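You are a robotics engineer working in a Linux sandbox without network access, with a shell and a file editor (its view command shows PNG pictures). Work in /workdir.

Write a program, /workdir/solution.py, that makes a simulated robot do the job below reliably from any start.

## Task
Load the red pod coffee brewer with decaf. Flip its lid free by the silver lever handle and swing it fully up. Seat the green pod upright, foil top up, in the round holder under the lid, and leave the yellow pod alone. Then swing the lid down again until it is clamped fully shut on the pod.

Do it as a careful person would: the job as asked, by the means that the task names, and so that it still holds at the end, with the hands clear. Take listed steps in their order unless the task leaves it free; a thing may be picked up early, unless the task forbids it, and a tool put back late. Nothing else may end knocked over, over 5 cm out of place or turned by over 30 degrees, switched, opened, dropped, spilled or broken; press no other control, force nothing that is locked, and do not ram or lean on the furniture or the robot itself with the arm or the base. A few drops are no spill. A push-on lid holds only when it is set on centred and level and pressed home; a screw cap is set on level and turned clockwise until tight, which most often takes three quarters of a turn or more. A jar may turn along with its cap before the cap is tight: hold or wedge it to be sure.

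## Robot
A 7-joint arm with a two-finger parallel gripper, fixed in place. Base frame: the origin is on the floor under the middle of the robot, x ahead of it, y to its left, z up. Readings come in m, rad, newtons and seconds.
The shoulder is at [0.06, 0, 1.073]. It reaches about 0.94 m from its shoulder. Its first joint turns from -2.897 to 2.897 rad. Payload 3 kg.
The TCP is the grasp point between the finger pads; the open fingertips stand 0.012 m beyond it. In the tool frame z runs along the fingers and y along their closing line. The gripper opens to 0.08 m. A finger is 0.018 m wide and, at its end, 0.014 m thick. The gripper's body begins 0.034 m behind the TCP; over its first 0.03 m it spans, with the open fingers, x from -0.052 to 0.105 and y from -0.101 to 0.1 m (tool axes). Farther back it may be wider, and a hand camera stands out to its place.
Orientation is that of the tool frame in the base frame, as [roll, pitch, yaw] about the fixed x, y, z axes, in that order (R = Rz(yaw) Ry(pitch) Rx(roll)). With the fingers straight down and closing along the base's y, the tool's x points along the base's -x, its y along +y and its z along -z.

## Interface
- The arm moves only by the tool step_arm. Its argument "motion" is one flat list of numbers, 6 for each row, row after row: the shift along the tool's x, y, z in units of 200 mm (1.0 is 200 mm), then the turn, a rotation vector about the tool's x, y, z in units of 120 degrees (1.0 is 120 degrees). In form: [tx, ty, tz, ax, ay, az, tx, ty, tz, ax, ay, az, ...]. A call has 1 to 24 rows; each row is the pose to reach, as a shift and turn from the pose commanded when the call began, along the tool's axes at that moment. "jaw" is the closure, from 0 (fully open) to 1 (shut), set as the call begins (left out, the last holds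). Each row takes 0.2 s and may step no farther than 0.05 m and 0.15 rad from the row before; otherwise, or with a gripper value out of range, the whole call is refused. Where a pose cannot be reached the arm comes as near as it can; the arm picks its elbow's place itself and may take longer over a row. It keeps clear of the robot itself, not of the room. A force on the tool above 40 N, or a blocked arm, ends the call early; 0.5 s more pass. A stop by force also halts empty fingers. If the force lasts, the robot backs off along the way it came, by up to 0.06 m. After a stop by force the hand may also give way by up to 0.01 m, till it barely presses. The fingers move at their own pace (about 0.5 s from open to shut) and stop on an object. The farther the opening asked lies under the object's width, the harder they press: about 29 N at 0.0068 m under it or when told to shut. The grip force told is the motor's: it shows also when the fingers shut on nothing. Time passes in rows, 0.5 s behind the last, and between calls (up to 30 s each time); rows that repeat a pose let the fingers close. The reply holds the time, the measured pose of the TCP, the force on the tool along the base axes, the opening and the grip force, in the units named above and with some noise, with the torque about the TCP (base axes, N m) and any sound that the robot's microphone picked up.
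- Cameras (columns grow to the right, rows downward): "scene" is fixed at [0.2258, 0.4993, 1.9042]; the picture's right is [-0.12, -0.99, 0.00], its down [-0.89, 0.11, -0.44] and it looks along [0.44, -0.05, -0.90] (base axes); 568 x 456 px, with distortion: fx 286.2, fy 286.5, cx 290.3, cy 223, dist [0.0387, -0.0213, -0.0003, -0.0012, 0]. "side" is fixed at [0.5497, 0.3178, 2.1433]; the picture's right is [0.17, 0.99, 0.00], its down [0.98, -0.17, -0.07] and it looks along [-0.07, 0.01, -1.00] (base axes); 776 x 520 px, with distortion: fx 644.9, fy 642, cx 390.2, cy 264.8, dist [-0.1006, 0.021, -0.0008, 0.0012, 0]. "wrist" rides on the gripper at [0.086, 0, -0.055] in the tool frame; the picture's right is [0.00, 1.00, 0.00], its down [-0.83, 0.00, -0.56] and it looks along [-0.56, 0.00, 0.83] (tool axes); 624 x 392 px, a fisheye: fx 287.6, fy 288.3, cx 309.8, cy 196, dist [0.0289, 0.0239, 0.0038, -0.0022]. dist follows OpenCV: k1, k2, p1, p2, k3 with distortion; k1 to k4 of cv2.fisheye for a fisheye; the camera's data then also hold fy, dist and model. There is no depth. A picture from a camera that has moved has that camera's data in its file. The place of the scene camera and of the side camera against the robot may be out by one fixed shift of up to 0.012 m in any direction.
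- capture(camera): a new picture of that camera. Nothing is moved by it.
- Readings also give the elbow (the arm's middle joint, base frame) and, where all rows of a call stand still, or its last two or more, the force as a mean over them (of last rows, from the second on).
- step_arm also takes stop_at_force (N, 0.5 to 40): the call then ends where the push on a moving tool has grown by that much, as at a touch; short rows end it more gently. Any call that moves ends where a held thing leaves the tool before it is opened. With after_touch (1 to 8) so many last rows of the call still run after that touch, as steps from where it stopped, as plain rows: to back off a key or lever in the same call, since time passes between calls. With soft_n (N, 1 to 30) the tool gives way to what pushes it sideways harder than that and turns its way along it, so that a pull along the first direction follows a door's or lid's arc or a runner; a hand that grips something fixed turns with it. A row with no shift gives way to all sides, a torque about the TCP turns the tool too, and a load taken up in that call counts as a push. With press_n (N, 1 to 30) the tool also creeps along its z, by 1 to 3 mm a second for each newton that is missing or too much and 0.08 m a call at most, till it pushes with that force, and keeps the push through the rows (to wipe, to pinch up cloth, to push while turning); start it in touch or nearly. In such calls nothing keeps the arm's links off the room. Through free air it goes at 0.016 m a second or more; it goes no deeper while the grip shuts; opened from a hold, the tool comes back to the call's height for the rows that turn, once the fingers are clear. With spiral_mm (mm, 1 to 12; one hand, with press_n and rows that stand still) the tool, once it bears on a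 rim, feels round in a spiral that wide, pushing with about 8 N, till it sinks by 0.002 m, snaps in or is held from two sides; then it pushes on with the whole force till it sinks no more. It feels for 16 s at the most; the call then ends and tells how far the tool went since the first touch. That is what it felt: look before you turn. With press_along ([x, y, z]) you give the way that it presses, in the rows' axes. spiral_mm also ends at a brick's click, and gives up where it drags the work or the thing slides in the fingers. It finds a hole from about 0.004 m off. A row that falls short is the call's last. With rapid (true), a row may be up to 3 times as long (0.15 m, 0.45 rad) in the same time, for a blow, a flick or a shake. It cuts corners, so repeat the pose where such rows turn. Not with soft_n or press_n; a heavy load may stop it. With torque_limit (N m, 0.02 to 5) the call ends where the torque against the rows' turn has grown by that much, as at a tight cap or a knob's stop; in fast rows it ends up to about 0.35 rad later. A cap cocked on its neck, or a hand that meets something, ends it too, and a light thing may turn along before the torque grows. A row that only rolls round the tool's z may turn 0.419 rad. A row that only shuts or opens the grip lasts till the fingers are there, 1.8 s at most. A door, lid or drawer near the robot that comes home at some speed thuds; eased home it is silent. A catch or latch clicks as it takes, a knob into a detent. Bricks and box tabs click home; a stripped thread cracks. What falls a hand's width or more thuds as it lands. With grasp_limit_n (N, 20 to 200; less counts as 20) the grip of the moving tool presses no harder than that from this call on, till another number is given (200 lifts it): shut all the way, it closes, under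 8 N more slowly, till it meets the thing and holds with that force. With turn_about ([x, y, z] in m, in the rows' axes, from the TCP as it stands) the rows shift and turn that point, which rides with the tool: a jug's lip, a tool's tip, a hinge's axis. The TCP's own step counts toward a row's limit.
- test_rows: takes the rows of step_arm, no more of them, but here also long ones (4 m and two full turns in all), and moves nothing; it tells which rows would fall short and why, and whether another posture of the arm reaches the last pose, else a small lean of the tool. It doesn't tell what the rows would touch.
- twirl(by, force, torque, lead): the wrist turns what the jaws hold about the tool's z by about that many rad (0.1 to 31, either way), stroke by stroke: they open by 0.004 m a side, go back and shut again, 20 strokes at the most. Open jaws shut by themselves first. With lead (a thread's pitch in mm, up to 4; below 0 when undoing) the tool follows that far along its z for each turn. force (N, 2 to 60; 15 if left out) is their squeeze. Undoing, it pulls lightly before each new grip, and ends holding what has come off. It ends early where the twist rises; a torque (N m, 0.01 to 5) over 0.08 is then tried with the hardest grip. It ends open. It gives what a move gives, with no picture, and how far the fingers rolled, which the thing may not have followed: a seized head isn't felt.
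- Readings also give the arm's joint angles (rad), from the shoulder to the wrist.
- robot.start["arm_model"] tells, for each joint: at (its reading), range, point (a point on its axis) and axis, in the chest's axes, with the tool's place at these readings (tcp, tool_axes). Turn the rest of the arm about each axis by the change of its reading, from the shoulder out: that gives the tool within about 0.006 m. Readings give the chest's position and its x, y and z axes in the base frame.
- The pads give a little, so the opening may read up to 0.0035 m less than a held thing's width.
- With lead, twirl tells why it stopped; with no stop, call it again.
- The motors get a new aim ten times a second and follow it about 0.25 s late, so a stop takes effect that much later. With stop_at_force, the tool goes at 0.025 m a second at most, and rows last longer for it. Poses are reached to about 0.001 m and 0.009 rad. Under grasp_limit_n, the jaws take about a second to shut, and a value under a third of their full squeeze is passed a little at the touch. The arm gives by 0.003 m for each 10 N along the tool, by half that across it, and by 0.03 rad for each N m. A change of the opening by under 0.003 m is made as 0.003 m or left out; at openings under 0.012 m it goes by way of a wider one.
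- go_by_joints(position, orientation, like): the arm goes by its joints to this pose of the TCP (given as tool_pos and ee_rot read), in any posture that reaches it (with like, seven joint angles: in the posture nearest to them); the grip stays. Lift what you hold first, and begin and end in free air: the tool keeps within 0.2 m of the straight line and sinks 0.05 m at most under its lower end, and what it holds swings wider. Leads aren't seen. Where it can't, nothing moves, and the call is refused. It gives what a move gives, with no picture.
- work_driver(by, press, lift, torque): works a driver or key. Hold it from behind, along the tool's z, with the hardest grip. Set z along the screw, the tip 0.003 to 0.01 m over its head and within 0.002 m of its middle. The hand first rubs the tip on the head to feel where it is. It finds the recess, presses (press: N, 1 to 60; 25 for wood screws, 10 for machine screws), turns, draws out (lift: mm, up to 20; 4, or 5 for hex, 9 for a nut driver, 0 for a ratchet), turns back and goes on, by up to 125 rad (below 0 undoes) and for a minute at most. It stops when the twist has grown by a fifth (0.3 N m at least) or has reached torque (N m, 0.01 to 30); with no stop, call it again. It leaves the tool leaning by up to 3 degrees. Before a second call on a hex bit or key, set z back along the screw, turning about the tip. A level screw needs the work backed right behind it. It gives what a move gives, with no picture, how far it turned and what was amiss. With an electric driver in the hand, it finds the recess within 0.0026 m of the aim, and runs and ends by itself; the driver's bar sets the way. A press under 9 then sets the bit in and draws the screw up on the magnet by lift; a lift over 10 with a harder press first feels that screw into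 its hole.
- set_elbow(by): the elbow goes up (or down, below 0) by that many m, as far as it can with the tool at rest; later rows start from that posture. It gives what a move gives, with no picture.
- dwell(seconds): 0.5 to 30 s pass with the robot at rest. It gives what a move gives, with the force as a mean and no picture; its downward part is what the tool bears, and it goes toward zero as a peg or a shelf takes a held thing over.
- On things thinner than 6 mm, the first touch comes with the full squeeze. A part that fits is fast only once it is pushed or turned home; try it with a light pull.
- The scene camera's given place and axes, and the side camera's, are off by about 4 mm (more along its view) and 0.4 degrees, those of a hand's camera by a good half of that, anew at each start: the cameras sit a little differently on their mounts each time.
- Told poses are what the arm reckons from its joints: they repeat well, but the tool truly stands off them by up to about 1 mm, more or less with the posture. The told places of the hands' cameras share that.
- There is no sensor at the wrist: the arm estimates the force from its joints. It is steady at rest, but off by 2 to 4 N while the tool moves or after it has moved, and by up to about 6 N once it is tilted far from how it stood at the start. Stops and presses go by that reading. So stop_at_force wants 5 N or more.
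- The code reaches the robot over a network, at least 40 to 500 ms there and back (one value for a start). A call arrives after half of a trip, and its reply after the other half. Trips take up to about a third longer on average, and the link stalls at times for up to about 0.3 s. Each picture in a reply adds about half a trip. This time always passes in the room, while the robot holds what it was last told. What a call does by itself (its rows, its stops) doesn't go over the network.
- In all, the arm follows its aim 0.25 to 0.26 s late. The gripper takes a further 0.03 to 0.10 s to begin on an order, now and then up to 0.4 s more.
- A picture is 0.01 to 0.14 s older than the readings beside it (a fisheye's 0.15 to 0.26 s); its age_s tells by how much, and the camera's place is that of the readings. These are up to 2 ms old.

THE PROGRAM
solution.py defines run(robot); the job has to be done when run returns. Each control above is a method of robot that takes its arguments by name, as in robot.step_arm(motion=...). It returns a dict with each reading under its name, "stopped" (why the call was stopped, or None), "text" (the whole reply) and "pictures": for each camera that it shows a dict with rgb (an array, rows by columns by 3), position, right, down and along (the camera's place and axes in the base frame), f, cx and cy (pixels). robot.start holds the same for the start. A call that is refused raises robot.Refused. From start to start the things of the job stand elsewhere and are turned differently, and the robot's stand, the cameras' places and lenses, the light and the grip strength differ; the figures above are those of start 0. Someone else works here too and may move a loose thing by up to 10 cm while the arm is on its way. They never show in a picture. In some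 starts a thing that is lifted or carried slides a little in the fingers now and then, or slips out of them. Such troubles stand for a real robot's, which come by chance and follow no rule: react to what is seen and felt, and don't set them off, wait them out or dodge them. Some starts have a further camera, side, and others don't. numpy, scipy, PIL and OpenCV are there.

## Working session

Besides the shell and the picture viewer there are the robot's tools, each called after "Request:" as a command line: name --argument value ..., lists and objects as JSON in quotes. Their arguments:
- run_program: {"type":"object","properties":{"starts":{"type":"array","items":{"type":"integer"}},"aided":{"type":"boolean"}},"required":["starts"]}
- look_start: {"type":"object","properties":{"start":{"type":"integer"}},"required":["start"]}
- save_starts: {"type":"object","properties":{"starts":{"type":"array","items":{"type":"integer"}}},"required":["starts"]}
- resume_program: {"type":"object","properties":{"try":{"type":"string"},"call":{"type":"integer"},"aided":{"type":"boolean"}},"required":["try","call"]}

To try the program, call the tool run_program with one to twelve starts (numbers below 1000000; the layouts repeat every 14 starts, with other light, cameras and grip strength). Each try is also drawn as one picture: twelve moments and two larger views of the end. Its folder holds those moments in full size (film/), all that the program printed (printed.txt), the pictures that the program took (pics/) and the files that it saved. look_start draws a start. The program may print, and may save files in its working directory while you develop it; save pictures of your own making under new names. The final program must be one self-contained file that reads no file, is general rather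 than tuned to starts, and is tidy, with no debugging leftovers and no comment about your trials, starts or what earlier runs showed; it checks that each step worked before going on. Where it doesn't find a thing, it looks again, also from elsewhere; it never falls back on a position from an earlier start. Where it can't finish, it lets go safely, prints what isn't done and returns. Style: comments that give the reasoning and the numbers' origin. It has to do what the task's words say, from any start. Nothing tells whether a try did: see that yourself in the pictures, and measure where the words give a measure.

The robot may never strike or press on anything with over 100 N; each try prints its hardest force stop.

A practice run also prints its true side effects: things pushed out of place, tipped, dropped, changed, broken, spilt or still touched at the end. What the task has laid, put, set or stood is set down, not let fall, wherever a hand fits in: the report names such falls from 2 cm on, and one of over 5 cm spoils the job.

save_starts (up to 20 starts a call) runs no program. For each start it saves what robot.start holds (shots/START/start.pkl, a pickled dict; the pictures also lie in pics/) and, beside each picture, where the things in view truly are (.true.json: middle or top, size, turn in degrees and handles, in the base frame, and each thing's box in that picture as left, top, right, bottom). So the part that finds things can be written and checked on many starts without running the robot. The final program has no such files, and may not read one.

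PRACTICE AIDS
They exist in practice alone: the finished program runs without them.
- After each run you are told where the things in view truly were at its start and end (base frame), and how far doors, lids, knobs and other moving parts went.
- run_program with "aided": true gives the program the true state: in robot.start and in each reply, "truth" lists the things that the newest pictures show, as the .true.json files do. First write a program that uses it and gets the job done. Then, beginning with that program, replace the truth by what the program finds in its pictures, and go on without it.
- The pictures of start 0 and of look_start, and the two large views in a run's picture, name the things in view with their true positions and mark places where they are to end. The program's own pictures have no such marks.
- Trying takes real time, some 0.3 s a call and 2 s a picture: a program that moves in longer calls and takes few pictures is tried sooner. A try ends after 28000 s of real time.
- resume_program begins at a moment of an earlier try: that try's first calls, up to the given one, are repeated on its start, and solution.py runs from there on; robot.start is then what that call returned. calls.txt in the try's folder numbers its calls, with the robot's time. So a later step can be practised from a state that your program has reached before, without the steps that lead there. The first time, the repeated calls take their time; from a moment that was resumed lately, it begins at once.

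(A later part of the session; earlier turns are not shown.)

```bash
cd /workdir; ls; ls dev runs; cat dev/base.py; cat dev/e4.py
```

```text
dev
pics
runs
shots
solution.py
start0
dev:
base.py
carve.py
e1.py
e2.py
e3.py
e4.py
kin.py
lib.py
mont.py
shape.py
t1.py
zoom.py

runs:
003_start4
004_start4
005_start0
005_start1
005_start2
005_start7
006_start10
006_start11
006_start12
006_start13
006_start15
006_start18
006_start21
006_start3
006_start5
006_start6
006_start8
006_start9
import numpy as np, cv2, json
from scipy.spatial.transform import Rotation as Rot
import builtins
def print(*a):
    with open('log.txt','a') as f: builtins.print(*a,file=f)
np.set_printoptions(precision=4,suppress=True,linewidth=200)
def pose(r): return np.array(r['tool_pos'],float), Rot.from_euler('xyz',r['ee_rot']).as_matrix()
def bframe(lid):
    p=np.array(lid['pivot']); h=np.array(lid['handles'][0]); u=p-h; u[2]=0
    yaw=np.round(np.arctan2(u[1],u[0])/np.radians(5))*np.radians(5)
    R=Rot.from_euler('z',yaw).as_matrix(); o=p-R[:,0]*0.074; o[2]=0
    return o,R
DOWN=np.array([[-1.,0,0],[0,1,0],[0,0,-1]])
def att(yaw,tilt,roll=0):
    """degrees; tilt from straight down towards the heading"""
    return Rot.from_euler('ZY',[yaw,-tilt],degrees=True).as_matrix()@DOWN@Rot.from_euler('z',roll,degrees=True).as_matrix()
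class Arm:
    def __init__(s,robot,B=None):
        s.robot=robot; s.r=robot.start; s.o,s.B=B if B else (np.zeros(3),np.eye(3))
    def now(s):
        p,R=pose(s.r); return (p-s.o)@s.B, s.B.T@R
    def log(s,tag=''):
        p,R=s.now(); r=s.r
        print(tag,'t=%.1f'%r['t'],'p',p,'z',R[:,2].round(2),'F',(np.array(r['force'])@s.B).round(1),'w',r['gripper_width'],r['finger_force'],'q',np.round(r['joint angles'],2),'elb',((np.array(r['elbow'])-s.o)@s.B).round(2),'|',r['stopped'],'|',[l for l in r['text'].split('\n') if l.split(':')[0] not in ('t','tool_pos','ee_rot','force','ft_torque','gripper_width','finger_force','joint angles','elbow','chest position','chest axes',"joints allow a turn about the tool's z of")], list(r.get('pictures',{})))
    def go(s,way,step=0.04,turn=0.13,hold=0,tag='',**kw):
        p,R=s.now(); pts=[]
        for q,Q in way:
            q=np.array(q,float); Q=R if Q is None else Q
            w=Rot.from_matrix(R.T@Q).as_rotvec()
            n=max(1,int(np.ceil(max(np.linalg.norm(q-p)/step,np.linalg.norm(w)/turn))))
            for i in range(1,n+1): pts.append((p+(q-p)*i/n,R@Rot.from_rotvec(w*i/n).as_matrix()))
            p,R=q,Q
        pts+=[pts[-1]]*hold
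        while pts:
            p,R=s.now(); rows=[]
            for q,Q in pts[:24]:
                w=Rot.from_matrix(R.T@Q).as_rotvec()
                if np.linalg.norm(w)>2.0 and rows: break
                rows.append(np.r_[(q-p)@R/0.2,w/np.radians(120)])
            pts=pts[len(rows):]
            s.r=s.robot.step_arm(motion=[float(x) for x in np.ravel(rows)],**kw); s.log(tag)
            if s.r['stopped']: return False
        return True
    def jaw(s,w,n=4,**kw):
        s.r=s.robot.step_arm(motion=[0.]*6*n,jaw=float(np.clip(1-w/0.08,0,1)),**kw); s.log('jaw')
    def look(s,c='wrist'):
        r=s.robot.capture(camera=c); 
        for t in r.get('truth',[]):
            if t['name']=='brewer lid': print('   lid',t['now'],((np.array(t['handles'][0])-s.o)@s.B))
            if t['name']=='decaf pod': print('   pod',((np.array(t['centre'])-s.o)@s.B),t['tilt'])
        return r['pictures'][c]
def lid_of(r): return [t for t in r['truth'] if t['name']=='brewer lid'][0]
def bar(a,v=0,dr=0):
    a=np.radians(a); u,z=-0.158-dr,-0.026
    return np.array([0.074+u*np.cos(a)+z*np.sin(a),v,1.226-u*np.sin(a)+z*np.cos(a)])
def thing(r,n):
    l=[t for t in r.get('truth',[]) if t['name']==n]; return l[0] if l else None
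def yellow(a,c):
    f=c['rgb'].astype(np.float32); m=((f[...,0]-f[...,2])/(f.sum(2)+20)>0.28)&(f[...,1]>0.55*f[...,0])
    n,l,st,ce=cv2.connectedComponentsWithStats(m.astype(np.uint8)); best=None
    for i in range(1,n):
        x=(ce[i,0]-c['cx'])/c['f']; y=(ce[i,1]-c['cy'])/c['fy']; r=np.hypot(x,y); t=r/(1+0.03*r*r)
        d=np.sin(t)*(x*c['right']+y*c['down'])/r+np.cos(t)*c['along']; P=c['position']+d*(0.941-c['position'][2])/d[2]
        P=(P-a.o)@a.B
        if -0.36<P[0]<0.03 and 0<P[1]<0.4 and st[i,4]>200 and (best is None or st[i,4]>best[0]): best=(st[i,4],P)
    return best[1] if best else np.array([9,9,0.])
def run(robot):
    a=Arm(robot,bframe(lid_of(robot.start)))
    a.go([((-0.3,0.08,1.38),None),((-0.2,0.03,1.38),att(0,15,0))],hold=1); a.look()
    a.go([((-0.06,0.0,1.35),att(0,10,0))],hold=2); a.look()
    a.go([((-0.07,0.02,1.34),att(0,12,-70))],hold=2); a.look()
    a.go([((-0.07,-0.02,1.34),att(0,12,90))],hold=2); a.look()
    A=att(0,45,90)
    a.go([(bar(0)-0.05*A[:,2],A)],jaw=1-0.024/0.08,hold=2); a.look()
    a.go([(bar(0)-0.002*A[:,2],A)],step=0.01,stop_at_force=8)
    a.jaw(0,n=6,grasp_limit_n=20)
    T=lambda al:att(0,45+10*al/95,90)
    a.go([(bar(al)-0.002*T(al)[:,2],T(al)) for al in list(range(3,94,4))+[95]],hold=2,tag='open')
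    A=T(95)
    a.jaw(0.024)
    a.go([(bar(95)-0.05*A[:,2],A)],step=0.025,hold=2); a.look()
    a.go([((-0.12,0.0,1.40),att(0,20,90))],step=0.025)
    a.go([((-0.05,0.0,1.33),att(0,15,0))],jaw=1-0.068/0.08,hold=2); a.look()
    TAU=22; DEEP=0.006
    def where():
        r=robot.capture(camera='wrist'); pod=thing(r,'decaf pod')
        if pod is None: pod=thing(robot.capture(camera='scene'),'decaf pod')
        if pod is None: print('POD lost'); return None,None,r
        P=(np.array(pod['centre'])-a.o)@a.B; p,R=a.now(); print('POD t=%.1f'%r['t'],P,'rel',((P-p)*1000).round(),'tilt',pod['tilt'],'w',r['gripper_width']); return P,pod['tilt'],r
    for attempt in range(4):
        a.go([((-0.17,0.15,1.28),att(0,0,0))],jaw=1-0.068/0.08,hold=2)
        P,tilt,r=where()
        if P is None or tilt>10 or abs(P[2]-0.92)>0.01: robot.capture(camera='scene'); builtins.print('fell',P,tilt); return
        Y=yellow(a,r['pictures']['wrist']); print('yellow',Y)
        def cost(h):
            d=(Y-P)[:2]@Rot.from_euler('z',h,degrees=True).as_matrix()[:2,:2]
            return abs(h)/300-50*min(0.02,np.hypot(d[0],max(abs(d[1])-0.05,0))-0.033,np.hypot(d[0]+0.1,d[1])-0.055)
        h=min(range(-75,76,15),key=cost); A=att(h,TAU,0); G=P+[0,0,0.0205-DEEP]
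        a.go([(np.r_[min(G[0]-0.03,-0.2),G[1],1.12],A),(G+[0,0,0.07],A)],hold=2)
        Q,_,_=where()
        if np.linalg.norm(Q-P)>0.004: print('MOVED'); a.go([(np.r_[min(G[0]-0.03,-0.2),G[1],1.12],A)]); continue
        a.go([(G,A)],step=0.01,stop_at_force=8,hold=1)
        Q,_,_=where()
        if np.linalg.norm(Q-P)>0.004: print('MOVED'); a.go([(G+[0,0,0.05],A),(np.r_[min(G[0]-0.03,-0.2),G[1],1.12],A)]); continue
        a.jaw(0,n=6,grasp_limit_n=20); where()
        ok=a.go([(G+[0,0,0.05],A)],step=0.015); where()
        A=att(0,TAU,0)
        if ok: ok=a.go([((min(G[0],-0.18),G[1],1.08),None),((-0.18,0.05,1.28),A)],step=0.03); where()
        if ok: ok=a.go([((0,0,1.265),A)],step=0.03,hold=2); where()
        if ok and a.r['gripper_width']>0.03: break
        print('SLIP'); builtins.print('slip'); a.go([(a.now()[0]+[0,0,0.02],None),((-0.2,0.15,max(1.1,a.now()[0][2])),None)])
    else: return
    a.go([((0,0,1.205),A)],step=0.004,stop_at_force=5); where()
    a.jaw(0.062); where()
    a.go([((-0.005,0,1.26),A)],step=0.015)
    a.go([((-0.04,0,1.32),att(0,15,0))],hold=2); where()
```

```bash
cd /workdir; cat dev/lib.py dev/kin.py dev/e3.py dev/shape.py dev/mont.py dev/zoom.py
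```

```text
import numpy as np, cv2, json, pickle
from scipy.spatial.transform import Rotation as Rot
def project(cam, P):
    P=np.asarray(P,float); sh=P.shape[:-1]; P=P.reshape(-1,3)-np.asarray(cam['position'])
    x,y,z=P@np.asarray(cam['right']),P@np.asarray(cam['down']),P@np.asarray(cam['along'])
    k=np.asarray(cam.get('dist',[0]*5),float)
    if cam.get('model')=='fisheye':
        r=np.hypot(x,y)+1e-12; t=np.arctan2(r,z); t2=t*t
        s=t*(1+t2*(k[0]+t2*(k[1]+t2*(k[2]+t2*k[3]))))/r
        a,b=x*s,y*s
    else:
        a,b=x/z,y/z; r2=a*a+b*b; g=1+r2*(k[0]+r2*(k[1]+r2*k[4]))
        a,b=a*g+2*k[2]*a*b+k[3]*(r2+2*a*a), b*g+k[2]*(r2+2*b*b)+2*k[3]*a*b
    return np.stack([cam['f']*a+cam['cx'],cam.get('fy',cam['f'])*b+cam['cy']],-1).reshape(sh+(2,))
def rays(cam,px):
    px=np.asarray(px,float); sh=px.shape[:-1]; px=px.reshape(-1,2)
    a=(px[:,0]-cam['cx'])/cam['f']; b=(px[:,1]-cam['cy'])/cam.get('fy',cam['f'])
    k=np.asarray(cam.get('dist',[0]*5),float)
    if cam.get('model')=='fisheye':
        r=np.hypot(a,b)+1e-12; t=r.copy()
        for _ in range(12):
            t2=t*t; t=r/(1+t2*(k[0]+t2*(k[1]+t2*(k[2]+t2*k[3]))))
        d=np.stack([np.sin(t)*a/r,np.sin(t)*b/r,np.cos(t)],-1)
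    else:
        K=np.eye(3); u=cv2.undistortPoints(np.stack([a,b],-1).reshape(-1,1,2),K,k).reshape(-1,2)
        d=np.c_[u,np.ones(len(u))]; d/=np.linalg.norm(d,axis=1)[:,None]
    return (d@np.array([cam['right'],cam['down'],cam['along']])).reshape(sh+(3,))
def onz(cam,px,z):
    d=rays(cam,px); o=np.asarray(cam['position']); return o+d*((z-o[2])/d[...,2:3])
def tri(obs):
    A=np.zeros((3,3)); b=np.zeros(3)
    for cam,px in obs:
        d=rays(cam,px); M=np.eye(3)-np.outer(d,d); A+=M; b+=M@np.asarray(cam['position'])
    return np.linalg.solve(A,b)
def loadcam(p):
    c=json.load(open(p+'.json')); c['rgb']=cv2.imread(p+'.png')[...,::-1].copy(); return c
def start(s): return pickle.load(open(f'/workdir/shots/{s}/start.pkl','rb'))
def truth(s):
    out={}
    import os
    for c in ('scene','side','wrist'):
        f=f'/workdir/shots/{s}/pics/000_{c}.true.json'
        if os.path.exists(f):
            for t in json.load(open(f))['things']: out.setdefault(t['name'],t)
    return out
def bframe(lid):
    p=np.array(lid['pivot']); h=np.array(lid['handles'][0]); u=p-h; u[2]=0
    yaw=np.round(np.arctan2(u[1],u[0])/np.radians(5))*np.radians(5)
    R=Rot.from_euler('z',yaw).as_matrix(); o=p-R[:,0]*0.074; o[2]=0
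    return o,R
def tobrewer(cam,o,R):
    c=dict(cam); c['position']=(np.asarray(cam['position'])-o)@R
    for k in ('right','down','along'): c[k]=np.asarray(cam[k])@R
    return c
def bcam(s,c):
    return tobrewer(start(s)['pictures'][c],*bframe(truth(s)['brewer lid']))
import numpy as np, pickle
from scipy.spatial.transform import Rotation as Rot
M=pickle.load(open('/workdir/shots/0/start.pkl','rb'))['arm_model']
AT=np.array(M['at']); PT=np.array(M['point'])+[0,0,1.073]; AX=np.array(M['axis']); AX/=np.linalg.norm(AX,axis=1)[:,None]
TCP=np.array(M['tcp'])+[0,0,1.073]; TA=Rot.from_matrix(np.array(M['tool_axes']).T).as_matrix(); RNG=np.array(M['range'])
def rod(a,t):
    K=np.array([[0,-a[2],a[1]],[a[2],0,-a[0]],[-a[1],a[0],0]]); return np.eye(3)+np.sin(t)*K+(1-np.cos(t))*K@K
def fk(q):
    R=np.eye(3); t=np.zeros(3); pts=[]; ax=[]
    for i in range(7):
        pts.append(R@PT[i]+t); ax.append(R@AX[i])
        Q=rod(AX[i],q[i]-AT[i]); t=t+R@(PT[i]-Q@PT[i]); R=R@Q
    p=R@TCP+t; pts=np.array(pts); ax=np.array(ax)
    J=np.vstack([np.cross(ax,p-pts).T,ax.T])
    return p,R@TA,J,pts
def ik(q,p,R,W=np.ones(7),it=30,lam=1e-2):
    q=np.array(q,float)
    for _ in range(it):
        a,A,J,pts=fk(q); e=np.r_[p-a,Rot.from_matrix(R@A.T).as_rotvec()]
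        if np.linalg.norm(e)<1e-5: break
        free=W.copy()
        for k in range(3):
            dq=free*(J.T@np.linalg.solve(J*free@J.T+lam**2*np.eye(6),e))
            bad=((q+dq<RNG[:,0])|(q+dq>RNG[:,1]))&(free>0)
            if not bad.any(): break
            free=np.where(bad,0,free)
        q=np.clip(q+dq*min(1,0.2/(np.abs(dq).max()+1e-9)),RNG[:,0],RNG[:,1])
    return q,np.linalg.norm(e)
def follow(q,way,o=np.zeros(3),B=np.eye(3),step=0.04,turn=0.13,**kw):
    p,R,_,_=fk(q); out=[]
    for a,A in way:
        a=o+B@np.array(a,float); A=B@A
        w=Rot.from_matrix(R.T@A).as_rotvec(); n=max(1,int(np.ceil(max(np.linalg.norm(a-p)/step,np.linalg.norm(w)/turn))))
        for i in range(1,n+1):
            q,e=ik(q,p+(a-p)*i/n,R@Rot.from_rotvec(w*i/n).as_matrix(),**kw); out.append((q,e))
        p,R=a,A
    return out
DOWN=np.array([[-1.,0,0],[0,1,0],[0,0,-1]])
def att(yaw,tilt,roll=0):
    return Rot.from_euler('ZY',[yaw,-tilt],degrees=True).as_matrix()@DOWN@Rot.from_euler('z',roll,degrees=True).as_matrix()
def thing(r,n):
    l=[t for t in r.get('truth',[]) if t['name']==n]; return l[0] if l else None
def run(robot):
    a=Arm(robot,bframe(lid_of(robot.start)))
    a.go([((-0.3,0.08,1.38),None),((-0.2,0.05,1.38),att(0,0,0))]); a.look()
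    a.go([((-0.06,0.0,1.36),att(0,10,0))],hold=2); a.look()
    a.go([((-0.08,0.0,1.33),att(0,10,-60))],hold=2); a.look()
    a.go([((-0.08,0.0,1.33),att(0,10,90))],hold=2); a.look()
    A=att(0,45,90)
    a.go([(bar(0)-0.05*A[:,2],A)],jaw=1-0.024/0.08,hold=2); a.look()
    a.go([(bar(0)-0.002*A[:,2],A)],step=0.01,stop_at_force=8)
    a.jaw(0,n=6,grasp_limit_n=20)
    T=lambda al:att(0,45+10*al/95,90)
    a.go([(bar(al)-0.002*T(al)[:,2],T(al)) for al in list(range(3,94,4))+[95]],hold=2,tag='open'); a.look()
    A=T(95)
    a.jaw(0.024)
    a.go([(bar(95)-0.06*A[:,2],A),((-0.12,0.0,1.40),att(0,20,90))],step=0.025)
    a.go([((-0.08,0.0,1.36),att(0,15,0))],jaw=0,hold=2); a.look()
    a.go([((-0.25,0.12,1.25),att(0,0,0))],hold=2)
    TAU=25
    for attempt in range(3):
        r=robot.capture(camera='wrist'); robot.capture(camera='scene')
        pod=thing(r,'decaf pod'); P=(np.array(pod['centre'])-a.o)@a.B; print('pod',P,pod)
        if pod['tilt']>10: break
        A=att(0,TAU,0); G=P+[0,0,0.0205-0.003]
        a.go([(G+[-0.1,0,0.16],A),(G+[-0.03,0,0.07],A)],hold=2)
        r=robot.capture(camera='wrist'); pod=thing(r,'decaf pod'); P=(np.array(pod['centre'])-a.o)@a.B; print('pod',P); G=P+[0,0,0.0205-0.003]
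        a.go([(G+[0,0,0.03],A),(G,A)],step=0.015,hold=2); a.look()
        a.jaw(0,n=7,grasp_limit_n=20); a.look()
        a.go([(G+[0,0,0.04],A)],step=0.015); a.look()
        ok=a.go([((min(G[0],-0.2),G[1],1.05),A),((-0.2,0.05,1.28),A)],step=0.03); a.look()
        if a.r['gripper_width']>0.03: ok=a.go([((0,0,1.27),A)],step=0.03,hold=2); a.look()
        if a.r['gripper_width']>0.03: break
        a.jaw(0.08); a.go([((-0.25,0.12,1.25),att(0,0,0))],hold=2)
    else: return
    if pod['tilt']>10: return
    a.go([((0,0,1.228),A)],step=0.01,hold=2); a.look()
    a.go([((0,0,1.210),A)],step=0.002,stop_at_force=5); a.look()
    a.jaw(0.062); a.look()
    a.go([((-0.01,0,1.26),A)],step=0.01); a.look()
    a.go([((-0.04,0,1.33),att(0,15,0))],hold=2); a.look()
    A=T(95)
    a.go([((-0.12,0.0,1.40),att(0,20,90)),(bar(95)-0.05*A[:,2],A)],jaw=1-0.024/0.08); a.look()
    a.go([(bar(95)-0.002*A[:,2],A)],step=0.01,stop_at_force=8)
    a.jaw(0,n=6,grasp_limit_n=20)
    a.go([(bar(al)-0.002*T(al)[:,2],T(al)) for al in list(range(92,11,-4))],hold=2,tag='close'); a.look()
    for al in (8,6,4,2,1,0,-1):
        a.go([(bar(al)-0.002*T(al)[:,2],T(al))],step=0.003,hold=2,tag='al%d'%al)
    a.look()
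    a.jaw(0.024); A=T(0)
    a.go([(bar(0)-0.06*A[:,2],A),((-0.2,0.05,1.35),att(0,10,90))],step=0.025); a.look()
import sys,glob; sys.path.insert(0,'dev')
from lib import *
from mont import mont
np.set_printoptions(precision=3,suppress=True,linewidth=200)
def red(rgb):
    f=cv2.GaussianBlur(rgb.astype(np.float32),(0,0),0.8); return (f[...,0]+f[...,2]-2*f[...,1])/(f.sum(2)+20)
cams=[]
for s in range(0,34):
    for c in ('scene','side','wrist'):
        if (s+len(c))%2==0 or s in (5,19,7,21): cams.append(bcam(s,c))
for run,s,ks in (('003_start4',4,(2,4,7,9,11,14,24)),('005_start1',1,(2,5,7,11)),('005_start2',2,(2,5,7,11))):
    o,R=bframe(truth(s)['brewer lid'])
    for k in ks:
        try: cams.append(tobrewer(loadcam(f'runs/{run}/pics/{k:03d}_wrist'),o,R))
        except Exception as e: pass
def ring(u0,u1,hw,z,n):
    t=np.linspace(0,2*np.pi,24,endpoint=False); c,s=np.cos(t),np.sin(t)
    return np.stack([(u0+u1)/2+(u1-u0)/2*np.sign(c)*abs(c)**(2/n),hw*np.sign(s)*abs(s)**(2/n),0*t+z+0.9],1)
x0=np.array([-0.075,0.19,0.072,0.025, 0.04,0.17,0.06, -0.045,0.17,0.065,0.19, -0.06,0.17,0.08,0.276, 0.076,0.17,0.074,0.312, -0.055,0.07,0.068,0.326])
def solids(x):
    return [np.r_[ring(*x[0:3],0,3.5),ring(*x[0:4],3.5)],np.r_[ring(*x[4:7],0.02,5),ring(*x[4:7],0.2,5)],np.r_[ring(*x[7:11],3.5),ring(*x[11:15],3.5)],np.r_[ring(*x[15:18],0.29,10),ring(*x[15:19],10)],np.r_[ring(*x[19:22],0.28,40),ring(*x[19:23],40)]]
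def draw(c,S,shape):
    m=np.zeros(shape,np.uint8)
    for s in S: cv2.fillConvexPoly(m,cv2.convexHull(np.round(project(c,s)*16).astype(np.int32)),1,shift=4)
    return m
for c in cams:
    m=(red(c['rgb'])>0.2).astype(np.uint8)
    near=cv2.dilate(draw(c,solids(x0),m.shape),np.ones((31,31)))
    if c['model']=='fisheye': near[268:]=0
    c['m']=m; c['near']=near; c['area']=max(2000,(m*near).sum())
def cost(x):
    S=solids(x); return np.mean([np.count_nonzero((draw(c,S,c['m'].shape)!=c['m'])&(c['near']>0))/c['area'] for c in cams])
x=x0.copy(); best=cost(x); print(len(cams),best)
for st in (0.008,0.004,0.004,0.002):
    for i in range(19):
        for sg in (1,-1):
            while True:
                y=x.copy(); y[i]+=sg*st; e=cost(y)
                if e<best-1e-5: x,best=y,e
                else: break
    print(best,x)
ims=[]
for c in cams[::3][:24]:
    im=c['rgb'][...,::-1].copy(); S=solids(x)
    for s in S: cv2.polylines(im,[cv2.convexHull(np.round(project(c,s)*16).astype(np.int32))],True,(0,255,0),1,shift=4)
    p=project(c,np.vstack(S)); ctr=(p.max(0)+p.min(0))/2; k=300/(p.max(0)-p.min(0)).max()/1.2
    ims.append(cv2.warpAffine(im,np.array([[k,0,150-k*ctr[0]],[0,k,150-k*ctr[1]]]),(300,300)))
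mont(ims,'/tmp/c.png',6)
import sys,cv2,numpy as np,glob
def mont(files,out,cols=3,scale=1.0,gam=0.8):
    ims=[]
    for f in files:
        im=cv2.imread(f) if isinstance(f,str) else f
        if scale!=1: im=cv2.resize(im,None,fx=scale,fy=scale,interpolation=cv2.INTER_CUBIC if scale>1 else cv2.INTER_AREA)
        im=(255*(im/255.)**gam).astype(np.uint8)
        if isinstance(f,str): cv2.putText(im,'/'.join(f.split('/')[-3::2])[:-4],(5,18),0,0.55,(0,255,255),1)
        ims.append(im)
    h=max(i.shape[0] for i in ims); w=max(i.shape[1] for i in ims)
    ims=[cv2.copyMakeBorder(i,0,h-i.shape[0],0,w-i.shape[1],0) for i in ims]
    while len(ims)%cols: ims.append(np.zeros_like(ims[0]))
    cv2.imwrite(out,np.vstack([np.hstack(ims[i:i+cols]) for i in range(0,len(ims),cols)]))
if __name__=='__main__':
    mont(sys.argv[4:],sys.argv[1],int(sys.argv[2]),float(sys.argv[3]))
import sys,cv2,numpy as np
def zoom(f,x0,y0,x1,y1,k,gam=0.7,grid=20):
    im=cv2.imread(f) if isinstance(f,str) else f
    M=np.array([[k,0,-k*x0],[0,k,-k*y0]],float)
    o=cv2.warpAffine(im,M,(int((x1-x0)*k),int((y1-y0)*k)),flags=cv2.INTER_CUBIC)
    o=(255*(o/255.)**gam).astype(np.uint8)
    if grid:
      for x in range(int(np.ceil(x0/grid))*grid,x1,grid):
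        cv2.line(o,(int((x-x0)*k),0),(int((x-x0)*k),8),(0,255,255),1); cv2.putText(o,str(x),(int((x-x0)*k)-12,20),0,0.4,(0,255,255),1)
        for y in range(int(np.ceil(y0/grid))*grid,y1,grid): cv2.circle(o,(int((x-x0)*k),int((y-y0)*k)),1,(255,255,0),-1)
      for y in range(int(np.ceil(y0/grid))*grid,y1,grid):
        cv2.putText(o,str(y),(2,int((y-y0)*k)+4),0,0.4,(0,255,255),1)
    return o
if __name__=='__main__':
    cv2.imwrite(sys.argv[1],zoom(sys.argv[2],*map(int,sys.argv[3:8])))
```

```bash
cd /workdir; ls runs/006_start3 runs/006_start3/pics; cat runs/006_start3/log.txt | cut -c1-300; python dev/mont.py /tmp/a.png 3 1 runs/006_start3/pics/*wrist.png; cat runs/006_start3/pics/002_wrist.json
```

```text
runs/006_start3:
calls.txt
film
film.png
log.txt
pics
printed.txt
solution.py

runs/006_start3/pics:
000_scene.json
000_scene.png
000_side.json
000_side.png
000_wrist.json
000_wrist.png
002_wrist.json
002_wrist.png
005_wrist.json
005_wrist.png
007_wrist.json
007_wrist.png
011_wrist.json
011_wrist.png
013_wrist.json
013_wrist.png
023_wrist.json
023_wrist.png
027_wrist.json
027_wrist.png
030_wrist.json
030_wrist.png
 t=3.3 p [-0.2001  0.0304  1.38  ] z [ 0.26 -0.   -0.97] F [-3.5  0.6  1. ] w 0.08 0.1 q [ 1.03 -0.34 -0.27  1.68 -0.08  1.52 -0.04] elb [-0.7   0.05  1.4 ] | None | [] []
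   lid -0.0 [-0.0837  0.0007  1.2   ]
   pod [-0.2583  0.1131  0.92  ] 0
 t=5.5 p [-0.0602  0.      1.3501] z [ 0.18 -0.   -0.98] F [-2.1 -0.3  0.2] w 0.08 0.1 q [ 0.94  0.21 -0.37  1.13  0.11  1.64 -0.18] elb [-0.53  0.08  1.37] | None | ['mean force: [-1.38, -1.38, 0.28]'] []
   lid -0.0 [-0.0837  0.0007  1.2   ]
   pod [-0.2583  0.1131  0.92  ] 0
 t=9.1 p [-0.0695  0.0198  1.3404] z [ 0.21  0.   -0.98] F [-2.3 -0.1 -1.2] w 0.08 0.0 q [ 0.9   0.1  -0.24  1.31  0.05  1.52 -1.35] elb [-0.56  0.08  1.38] | None | ['mean force: [-1.28, -2.27, -1.26]'] []
   lid -0.0 [-0.0837  0.0007  1.2   ]
   pod [-0.2583  0.1131  0.92  ] 0
 t=13.2 p [-0.07   -0.0073  1.3402] z [ 0.21 -0.   -0.98] F [-2.   0.3  0.7] w 0.08 0.0 q [ 0.89  0.12 -0.29  1.29  0.07  1.53  0.51] elb [-0.56  0.07  1.38] | None | [] []
 t=15.8 p [-0.0701 -0.0204  1.3402] z [ 0.2   0.   -0.98] F [-2.3  0.8  0.6] w 0.08 0.1 q [ 0.88  0.13 -0.32  1.27  0.09  1.55  1.36] elb [-0.55  0.07  1.38] | None | ['mean force: [-2.15, -0.95, 0.59]'] []
   lid -0.0 [-0.0837  0.0007  1.2   ]
   pod [-0.2583  0.1131  0.92  ] 0
 t=18.2 p [-0.1189  0.      1.2354] z [ 0.71 -0.   -0.71] F [-1.7 -1.4 -1.8] w 0.0244 0.0 q [ 0.95 -0.37 -0.3   2.34  0.01  0.38  1.4 ] elb [-0.71  0.05  1.4 ] | None | ['mean force: [-0.33, -2.26, -1.15]'] []
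   lid -0.0 [-0.0837  0.0007  1.2   ]
   pod [-0.2583  0.1131  0.92  ] 0
 t=21.2 p [-0.0852 -0.0006  1.2012] z [ 0.71 -0.   -0.71] F [-4.2 -0.6 -3.1] w 0.0244 0.1 q [ 1.   -0.24 -0.34  2.3   0.09  0.29  1.34] elb [-0.67  0.06  1.4 ] | None | [] []
jaw t=23.7 p [-0.0847 -0.0004  1.2018] z [ 0.71 -0.   -0.71] F [-0.1 -1.4 -1.6] w 0.0116 16.6 q [ 0.99 -0.24 -0.34  2.3   0.09  0.3   1.35] elb [-0.67  0.06  1.4 ] | None | ['mean force: [-0.27, -1.72, -2.16]'] []
open t=29.2 p [ 0.0589 -0.0001  1.3865] z [ 0.82  0.   -0.58] F [-4.5  1.   0.2] w 0.0119 19.7 q [ 0.94  0.16 -0.3   1.46  0.28  0.58  1.29] elb [-0.54  0.08  1.37] | None | [] []
open t=30.3 p [ 0.0604 -0.0001  1.3865] z [ 0.82  0.   -0.57] F [-5.2  1.6 -1.1] w 0.0119 19.6 q [ 0.94  0.17 -0.3   1.46  0.28  0.58  1.29] elb [-0.54  0.08  1.37] | None | [] []
jaw t=31.9 p [ 0.0599 -0.0001  1.3878] z [ 0.82  0.   -0.57] F [-4.   1.3  1. ] w 0.0235 0.1 q [ 0.94  0.16 -0.3   1.46  0.28  0.58  1.29] elb [-0.54  0.08  1.37] | None | ['mean force: [-3.82, -1.94, 0.7]'] []
 t=33.4 p [0.0218 0.0006 1.4127] z [ 0.82 -0.01 -0.57] F [-2.8  0.5  0.3] w 0.0238 0.0 q [ 0.96  0.04 -0.3   1.55  0.2   0.6   1.34] elb [-0.58  0.07  1.38] | None | ['mean force: [-2.33, -1.93, 0.4]'] []
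   lid 93.0 [0.0563 0.0007 1.385 ]
   pod [-0.2583  0.1131  0.92  ] 0
 t=35.8 p [-0.121  -0.0001  1.3996] z [ 0.34 -0.   -0.94] F [-1.6 -0.6 -0.3] w 0.0238 0.0 q [ 0.93 -0.1  -0.28  1.44  0.02  1.46  1.43] elb [-0.62  0.07  1.39] | None | [] []
 t=39.6 p [-0.0488  0.0001  1.3305] z [ 0.26 -0.   -0.97] F [-2.4 -1.1  1.3] w 0.0679 0.1 q [ 1.01  0.14 -0.42  1.31  0.1   1.44 -0.18] elb [-0.55  0.08  1.38] | None | ['mean force: [-0.75, -2.61, 1.11]'] []
   lid 93.0 [0.0563 0.0007 1.385 ]
   pod [-0.2583  0.1131  0.92  ] 0
 t=42.0 p [-0.1703  0.1507  1.2807] z [ 0. -0. -1.] F [ 0.6 -2.3  1.4] w 0.0679 0.0 q [ 1.15 -0.14 -0.21  1.69 -0.03  1.59  0.16] elb [-0.64  0.08  1.4 ] | None | ['mean force: [1.35, -1.12, 0.99]'] []
{"position": [0.3641, 0.2292, 1.4098], "right": [-0.707, 0.7072, -0.0017], "down": [0.463, 0.4646, 0.7549], "along": [0.5347, 0.533, -0.6558], "f": 287.6, "cx": 309.8, "cy": 196.0, "fy": 288.3, "dist": [0.0289, 0.0239, 0.0038, -0.0022], "model": "fisheye", "age_s": 0.233}
```

View /tmp/a.png

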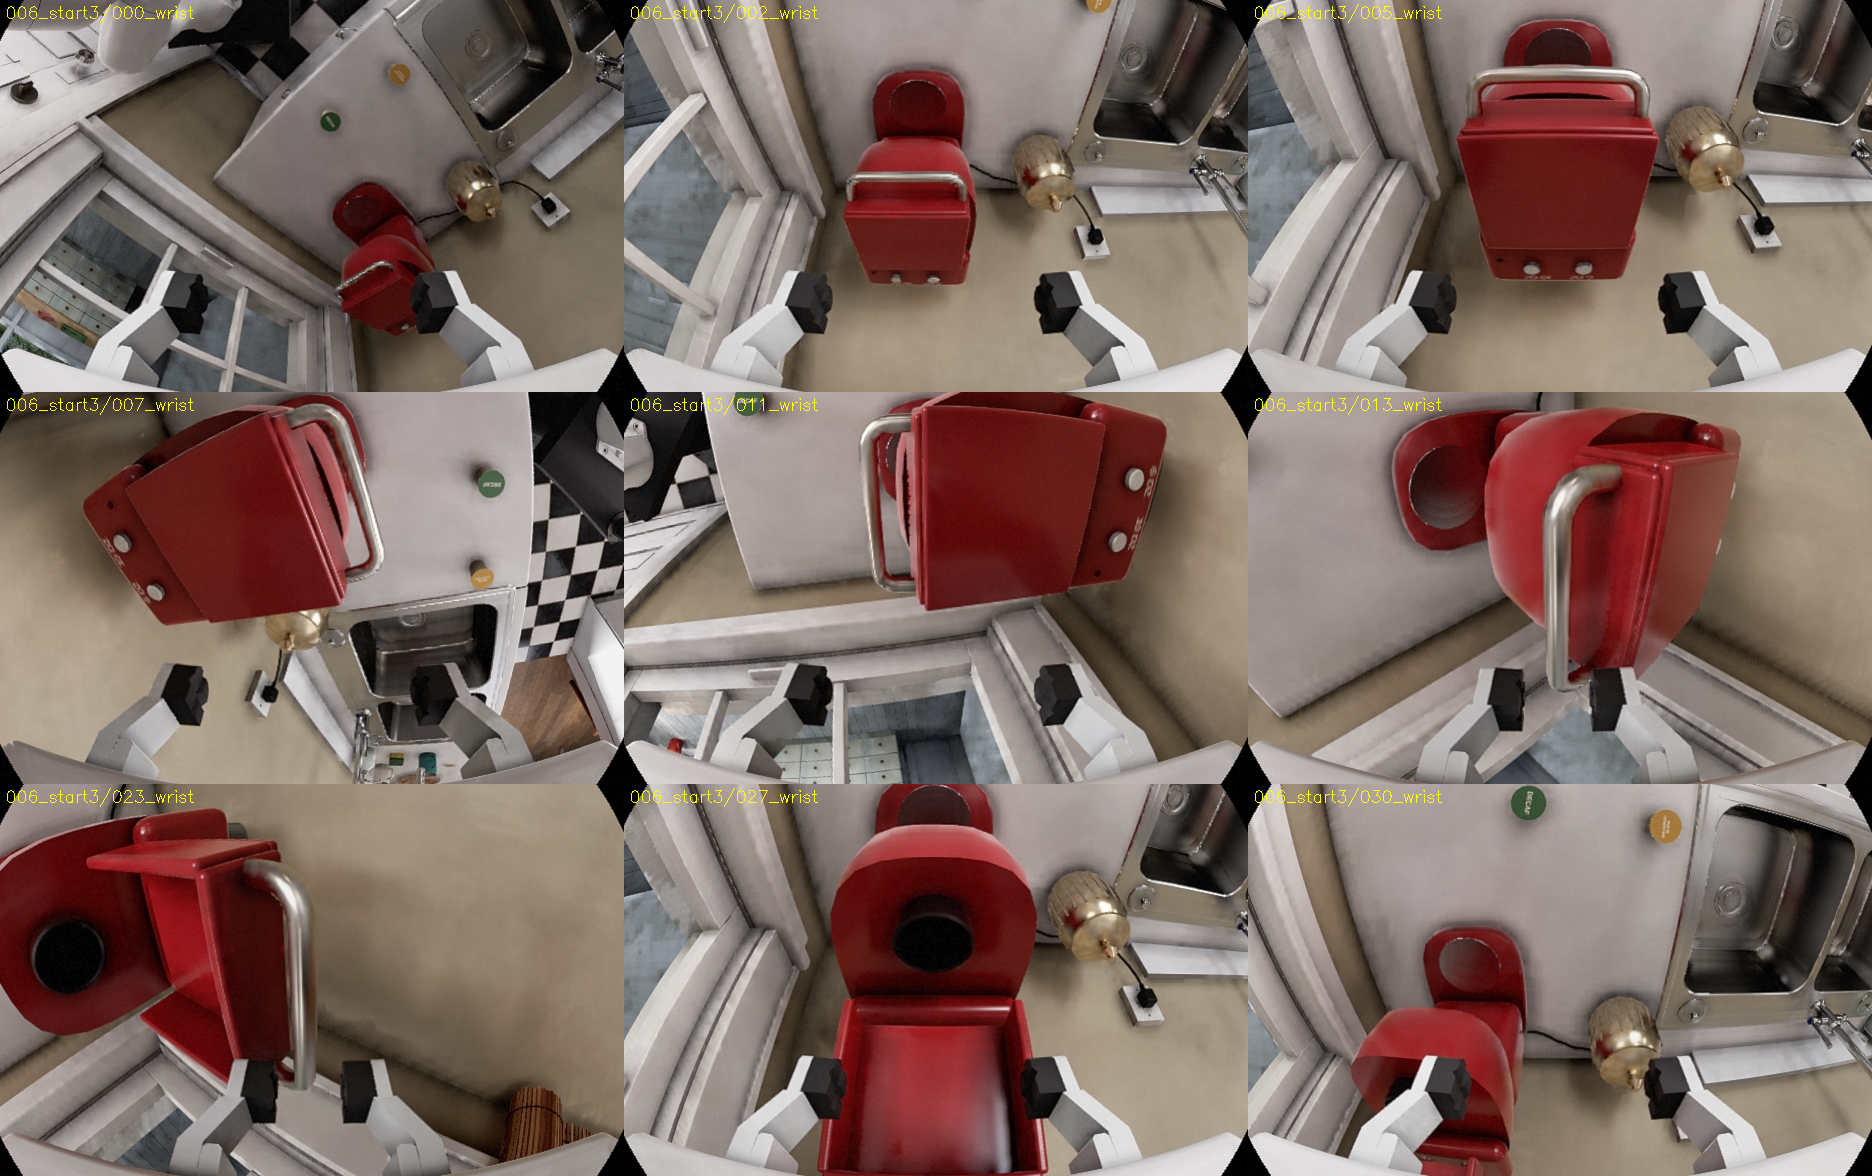

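```bash
cd /workdir; sed -i "s/print('POD t=%.1f'%r\['t'\]/print('POD t=%.1f'%a.r['t']/; s/'w',r\['gripper_width'\]); return P/'w',a.r['gripper_width']); return P/" dev/e4.py; grep -n "POD t" dev/e4.py; cat dev/base.py dev/e4.py > solution.py; python -c "import ast;ast.parse(open('solution.py').read())"
```

```text
34:        P=(np.array(pod['centre'])-a.o)@a.B; p,R=a.now(); print('POD t=%.1f'%a.r['t'],P,'rel',((P-p)*1000).round(),'tilt',pod['tilt'],'w',a.r['gripper_width']); return P,pod['tilt'],r
```

Request:
run_program --starts '[3]' --aided true

```text
start 3: the program ran to its end; ended at 71 s after 42 calls; force stops 0; side effects: none; picture: runs/007_start3/film.png
truly, at the start (base frame, m): brewer lid middle [0.59, 0.413, 1.213], turned to -0.0 degrees (shut 0.0, open 95.0); decaf pod middle [0.332, 0.315, 0.92], turned 34.0 degrees; brewer pod holder top [0.595, 0.418, 1.179], turned -45.0 degrees
truly, at the end (base frame, m): brewer lid middle [0.64, 0.464, 1.307], turned to 92.8 degrees (shut 0.0, open 95.0); decaf pod middle [0.595, 0.418, 1.201], turned 34.0 degrees; brewer pod holder top [0.595, 0.418, 1.179], turned -45.0 degrees; small cup button middle [0.667, 0.533, 1.214], slid to -0.0 (shut 0.0, open 0.004); large cup button middle [0.709, 0.49, 1.214], slid to -0.0 (shut 0.0, open 0.004); pod coffee brewer middle [0.66, 0.484, 1.055], turned -45.0 degrees; back window middle [0.603, 0.04, 1.315], slid to 0.0 (shut 0.0, open 0.36); brewer water tank middle [0.753, 0.577, 1.032], turned -45.0 degrees; sugar jar lid middle [0.491, 0.704, 1.055], turned -135.0 degrees; back window lock middle [0.596, 0.034, 1.573], turned to 0.0 degrees (shut 0.0, open 100.0)
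truly, parts that move: brewer lid turns from 0 (shut) to 95 (open) degrees: -0 at the start, -0 to 94.8 on the way, 92.8 at the end; back window slides from 0 (shut) to 360 (open) mm: 0 at the start, 0 to 0 on the way, 0 at the end; back window lock turns from 0 (shut) to 100 (open) degrees: 0 at the start, 0 to 0 on the way, 0 at the end; small cup button slides from 0 (shut) to 4 (open) mm: -0 at the start, -0 to -0 on the way, -0 at the end; large cup button slides from 0 (shut) to 4 (open) mm: -0 at the start, -0 to -0 on the way, -0 at the end; corner drawer slides from 0 (shut) to 368 (open) mm: 0 at the start, 0 to 0 on the way, 0 at the end
```

```bash
cd /workdir; grep -E "POD|SLIP|MOVED|yellow|stopped|left the" runs/007_start3/log.txt | cut -c1-200; tail -14 runs/007_start3/log.txt | cut -c1-220;  python dev/mont.py /tmp/a.png 3 1 $(ls runs/007_start3/pics/*wrist.png | tail -11)
```

```text
POD t=42.3 [-0.2583  0.1131  0.92  ] rel [ -88.  -37. -360.] tilt 0 w 0.0679
yellow [-0.2375  0.2935  0.941 ]
POD t=45.6 [-0.2583  0.1131  0.92  ] rel [ -0.   0. -85.] tilt 0 w 0.0679
POD t=49.7 [-0.2583  0.1131  0.92  ] rel [ -0.  -0. -14.] tilt 0 w 0.0679
POD t=53.0 [-0.259   0.1138  0.921 ] rel [ -1.   0. -13.] tilt 0 w 0.0461
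POD t=55.0 [-0.2583  0.1131  0.971 ] rel [  0.  -0. -14.] tilt 1 w 0.0461
POD t=58.5 [-0.1784  0.0488  1.264 ] rel [ -0.  -0. -15.] tilt 0 w 0.0461
POD t=61.4 [-0.0002  0.0007  1.25  ] rel [  0.   0. -15.] tilt 0 w 0.0461
 t=65.4 p [ 0.0001 -0.0002  1.2167] z [ 0.38  0.   -0.93] F [-3.   2.  -0.1] w 0.0461 19.3 q [ 1.03  0.16 -0.41  1.63  0.14  0.98 -0.2 ] elb [-0.55  0.08  1.37] | stopped in row 14: the force on the t
POD t=65.4 [0.0005 0.     1.202 ] rel [  0.   0. -15.] tilt 0 w 0.0461
POD t=67.5 [0.0005 0.     1.201 ] rel [  0.   0. -16.] tilt 0 w 0.0621
POD t=70.8 [0.0005 0.     1.201 ] rel [  40.   -1. -119.] tilt 0 w 0.0621
POD t=53.0 [-0.259   0.1138  0.921 ] rel [ -1.   0. -13.] tilt 0 w 0.0461
 t=55.0 p [-0.2588  0.1133  0.9852] z [ 0.38 -0.   -0.92] F [-1.   0.7 -1.4] w 0.0461 19.3 q [ 1.   -0.39 -0.2   2.87 -0.31  0.28  0.3 ] elb [-0.72  0.06  1.4 ] | None | [] []
POD t=55.0 [-0.2583  0.1131  0.971 ] rel [  0.  -0. -14.] tilt 1 w 0.0461
 t=58.5 p [-0.1779  0.049   1.2787] z [ 0.37 -0.   -0.93] F [-3.5 -0.1 -1.8] w 0.0461 19.3 q [ 1.1  -0.44 -0.31  2.09 -0.15  1.1   0.04] elb [-0.73  0.04  1.39] | None | [] []
POD t=58.5 [-0.1784  0.0488  1.264 ] rel [ -0.  -0. -15.] tilt 0 w 0.0461
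 t=61.4 p [-0.0005  0.0004  1.2646] z [ 0.37  0.   -0.93] F [-2.5  0.2 -1.4] w 0.0461 19.2 q [ 1.03  0.17 -0.43  1.49  0.15  1.12 -0.2 ] elb [-0.54  0.08  1.37] | None | ['mean force: [-1.83, -1.38, -1.48]'] []
POD t=61.4 [-0.0002  0.0007  1.25  ] rel [  0.   0. -15.] tilt 0 w 0.0461
 t=65.4 p [ 0.0001 -0.0002  1.2167] z [ 0.38  0.   -0.93] F [-3.   2.  -0.1] w 0.0461 19.3 q [ 1.03  0.16 -0.41  1.63  0.14  0.98 -0.2 ] elb [-0.55  0.08  1.37] | stopped in row 14: the force on the tool changed by as mu
POD t=65.4 [0.0005 0.     1.202 ] rel [  0.   0. -15.] tilt 0 w 0.0461
jaw t=67.5 p [ 0.0001 -0.0002  1.2167] z [ 0.38  0.   -0.93] F [-2.5  2.  -0.6] w 0.0621 0.0 q [ 1.03  0.16 -0.41  1.63  0.14  0.98 -0.2 ] elb [-0.55  0.08  1.37] | None | ['mean force: [-3.33, -0.44, -0.52]'] []
POD t=67.5 [0.0005 0.     1.201 ] rel [  0.   0. -16.] tilt 0 w 0.0621
 t=69.3 p [-0.0053 -0.0009  1.2603] z [ 0.38  0.   -0.93] F [-0.3  0.8 -2.1] w 0.0621 0.1 q [ 1.02  0.14 -0.4   1.54  0.13  1.09 -0.19] elb [-0.55  0.08  1.38] | None | [] []
 t=70.8 p [-0.0395  0.0006  1.3196] z [ 0.26 -0.   -0.97] F [-0.8 -0.4 -0.7] w 0.0621 0.1 q [ 1.    0.16 -0.4   1.31  0.1   1.42 -0.18] elb [-0.54  0.08  1.37] | None | ['mean force: [-0.28, -1.25, -0.91]'] []
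POD t=70.8 [0.0005 0.     1.201 ] rel [  40.   -1. -119.] tilt 0 w 0.0621
```

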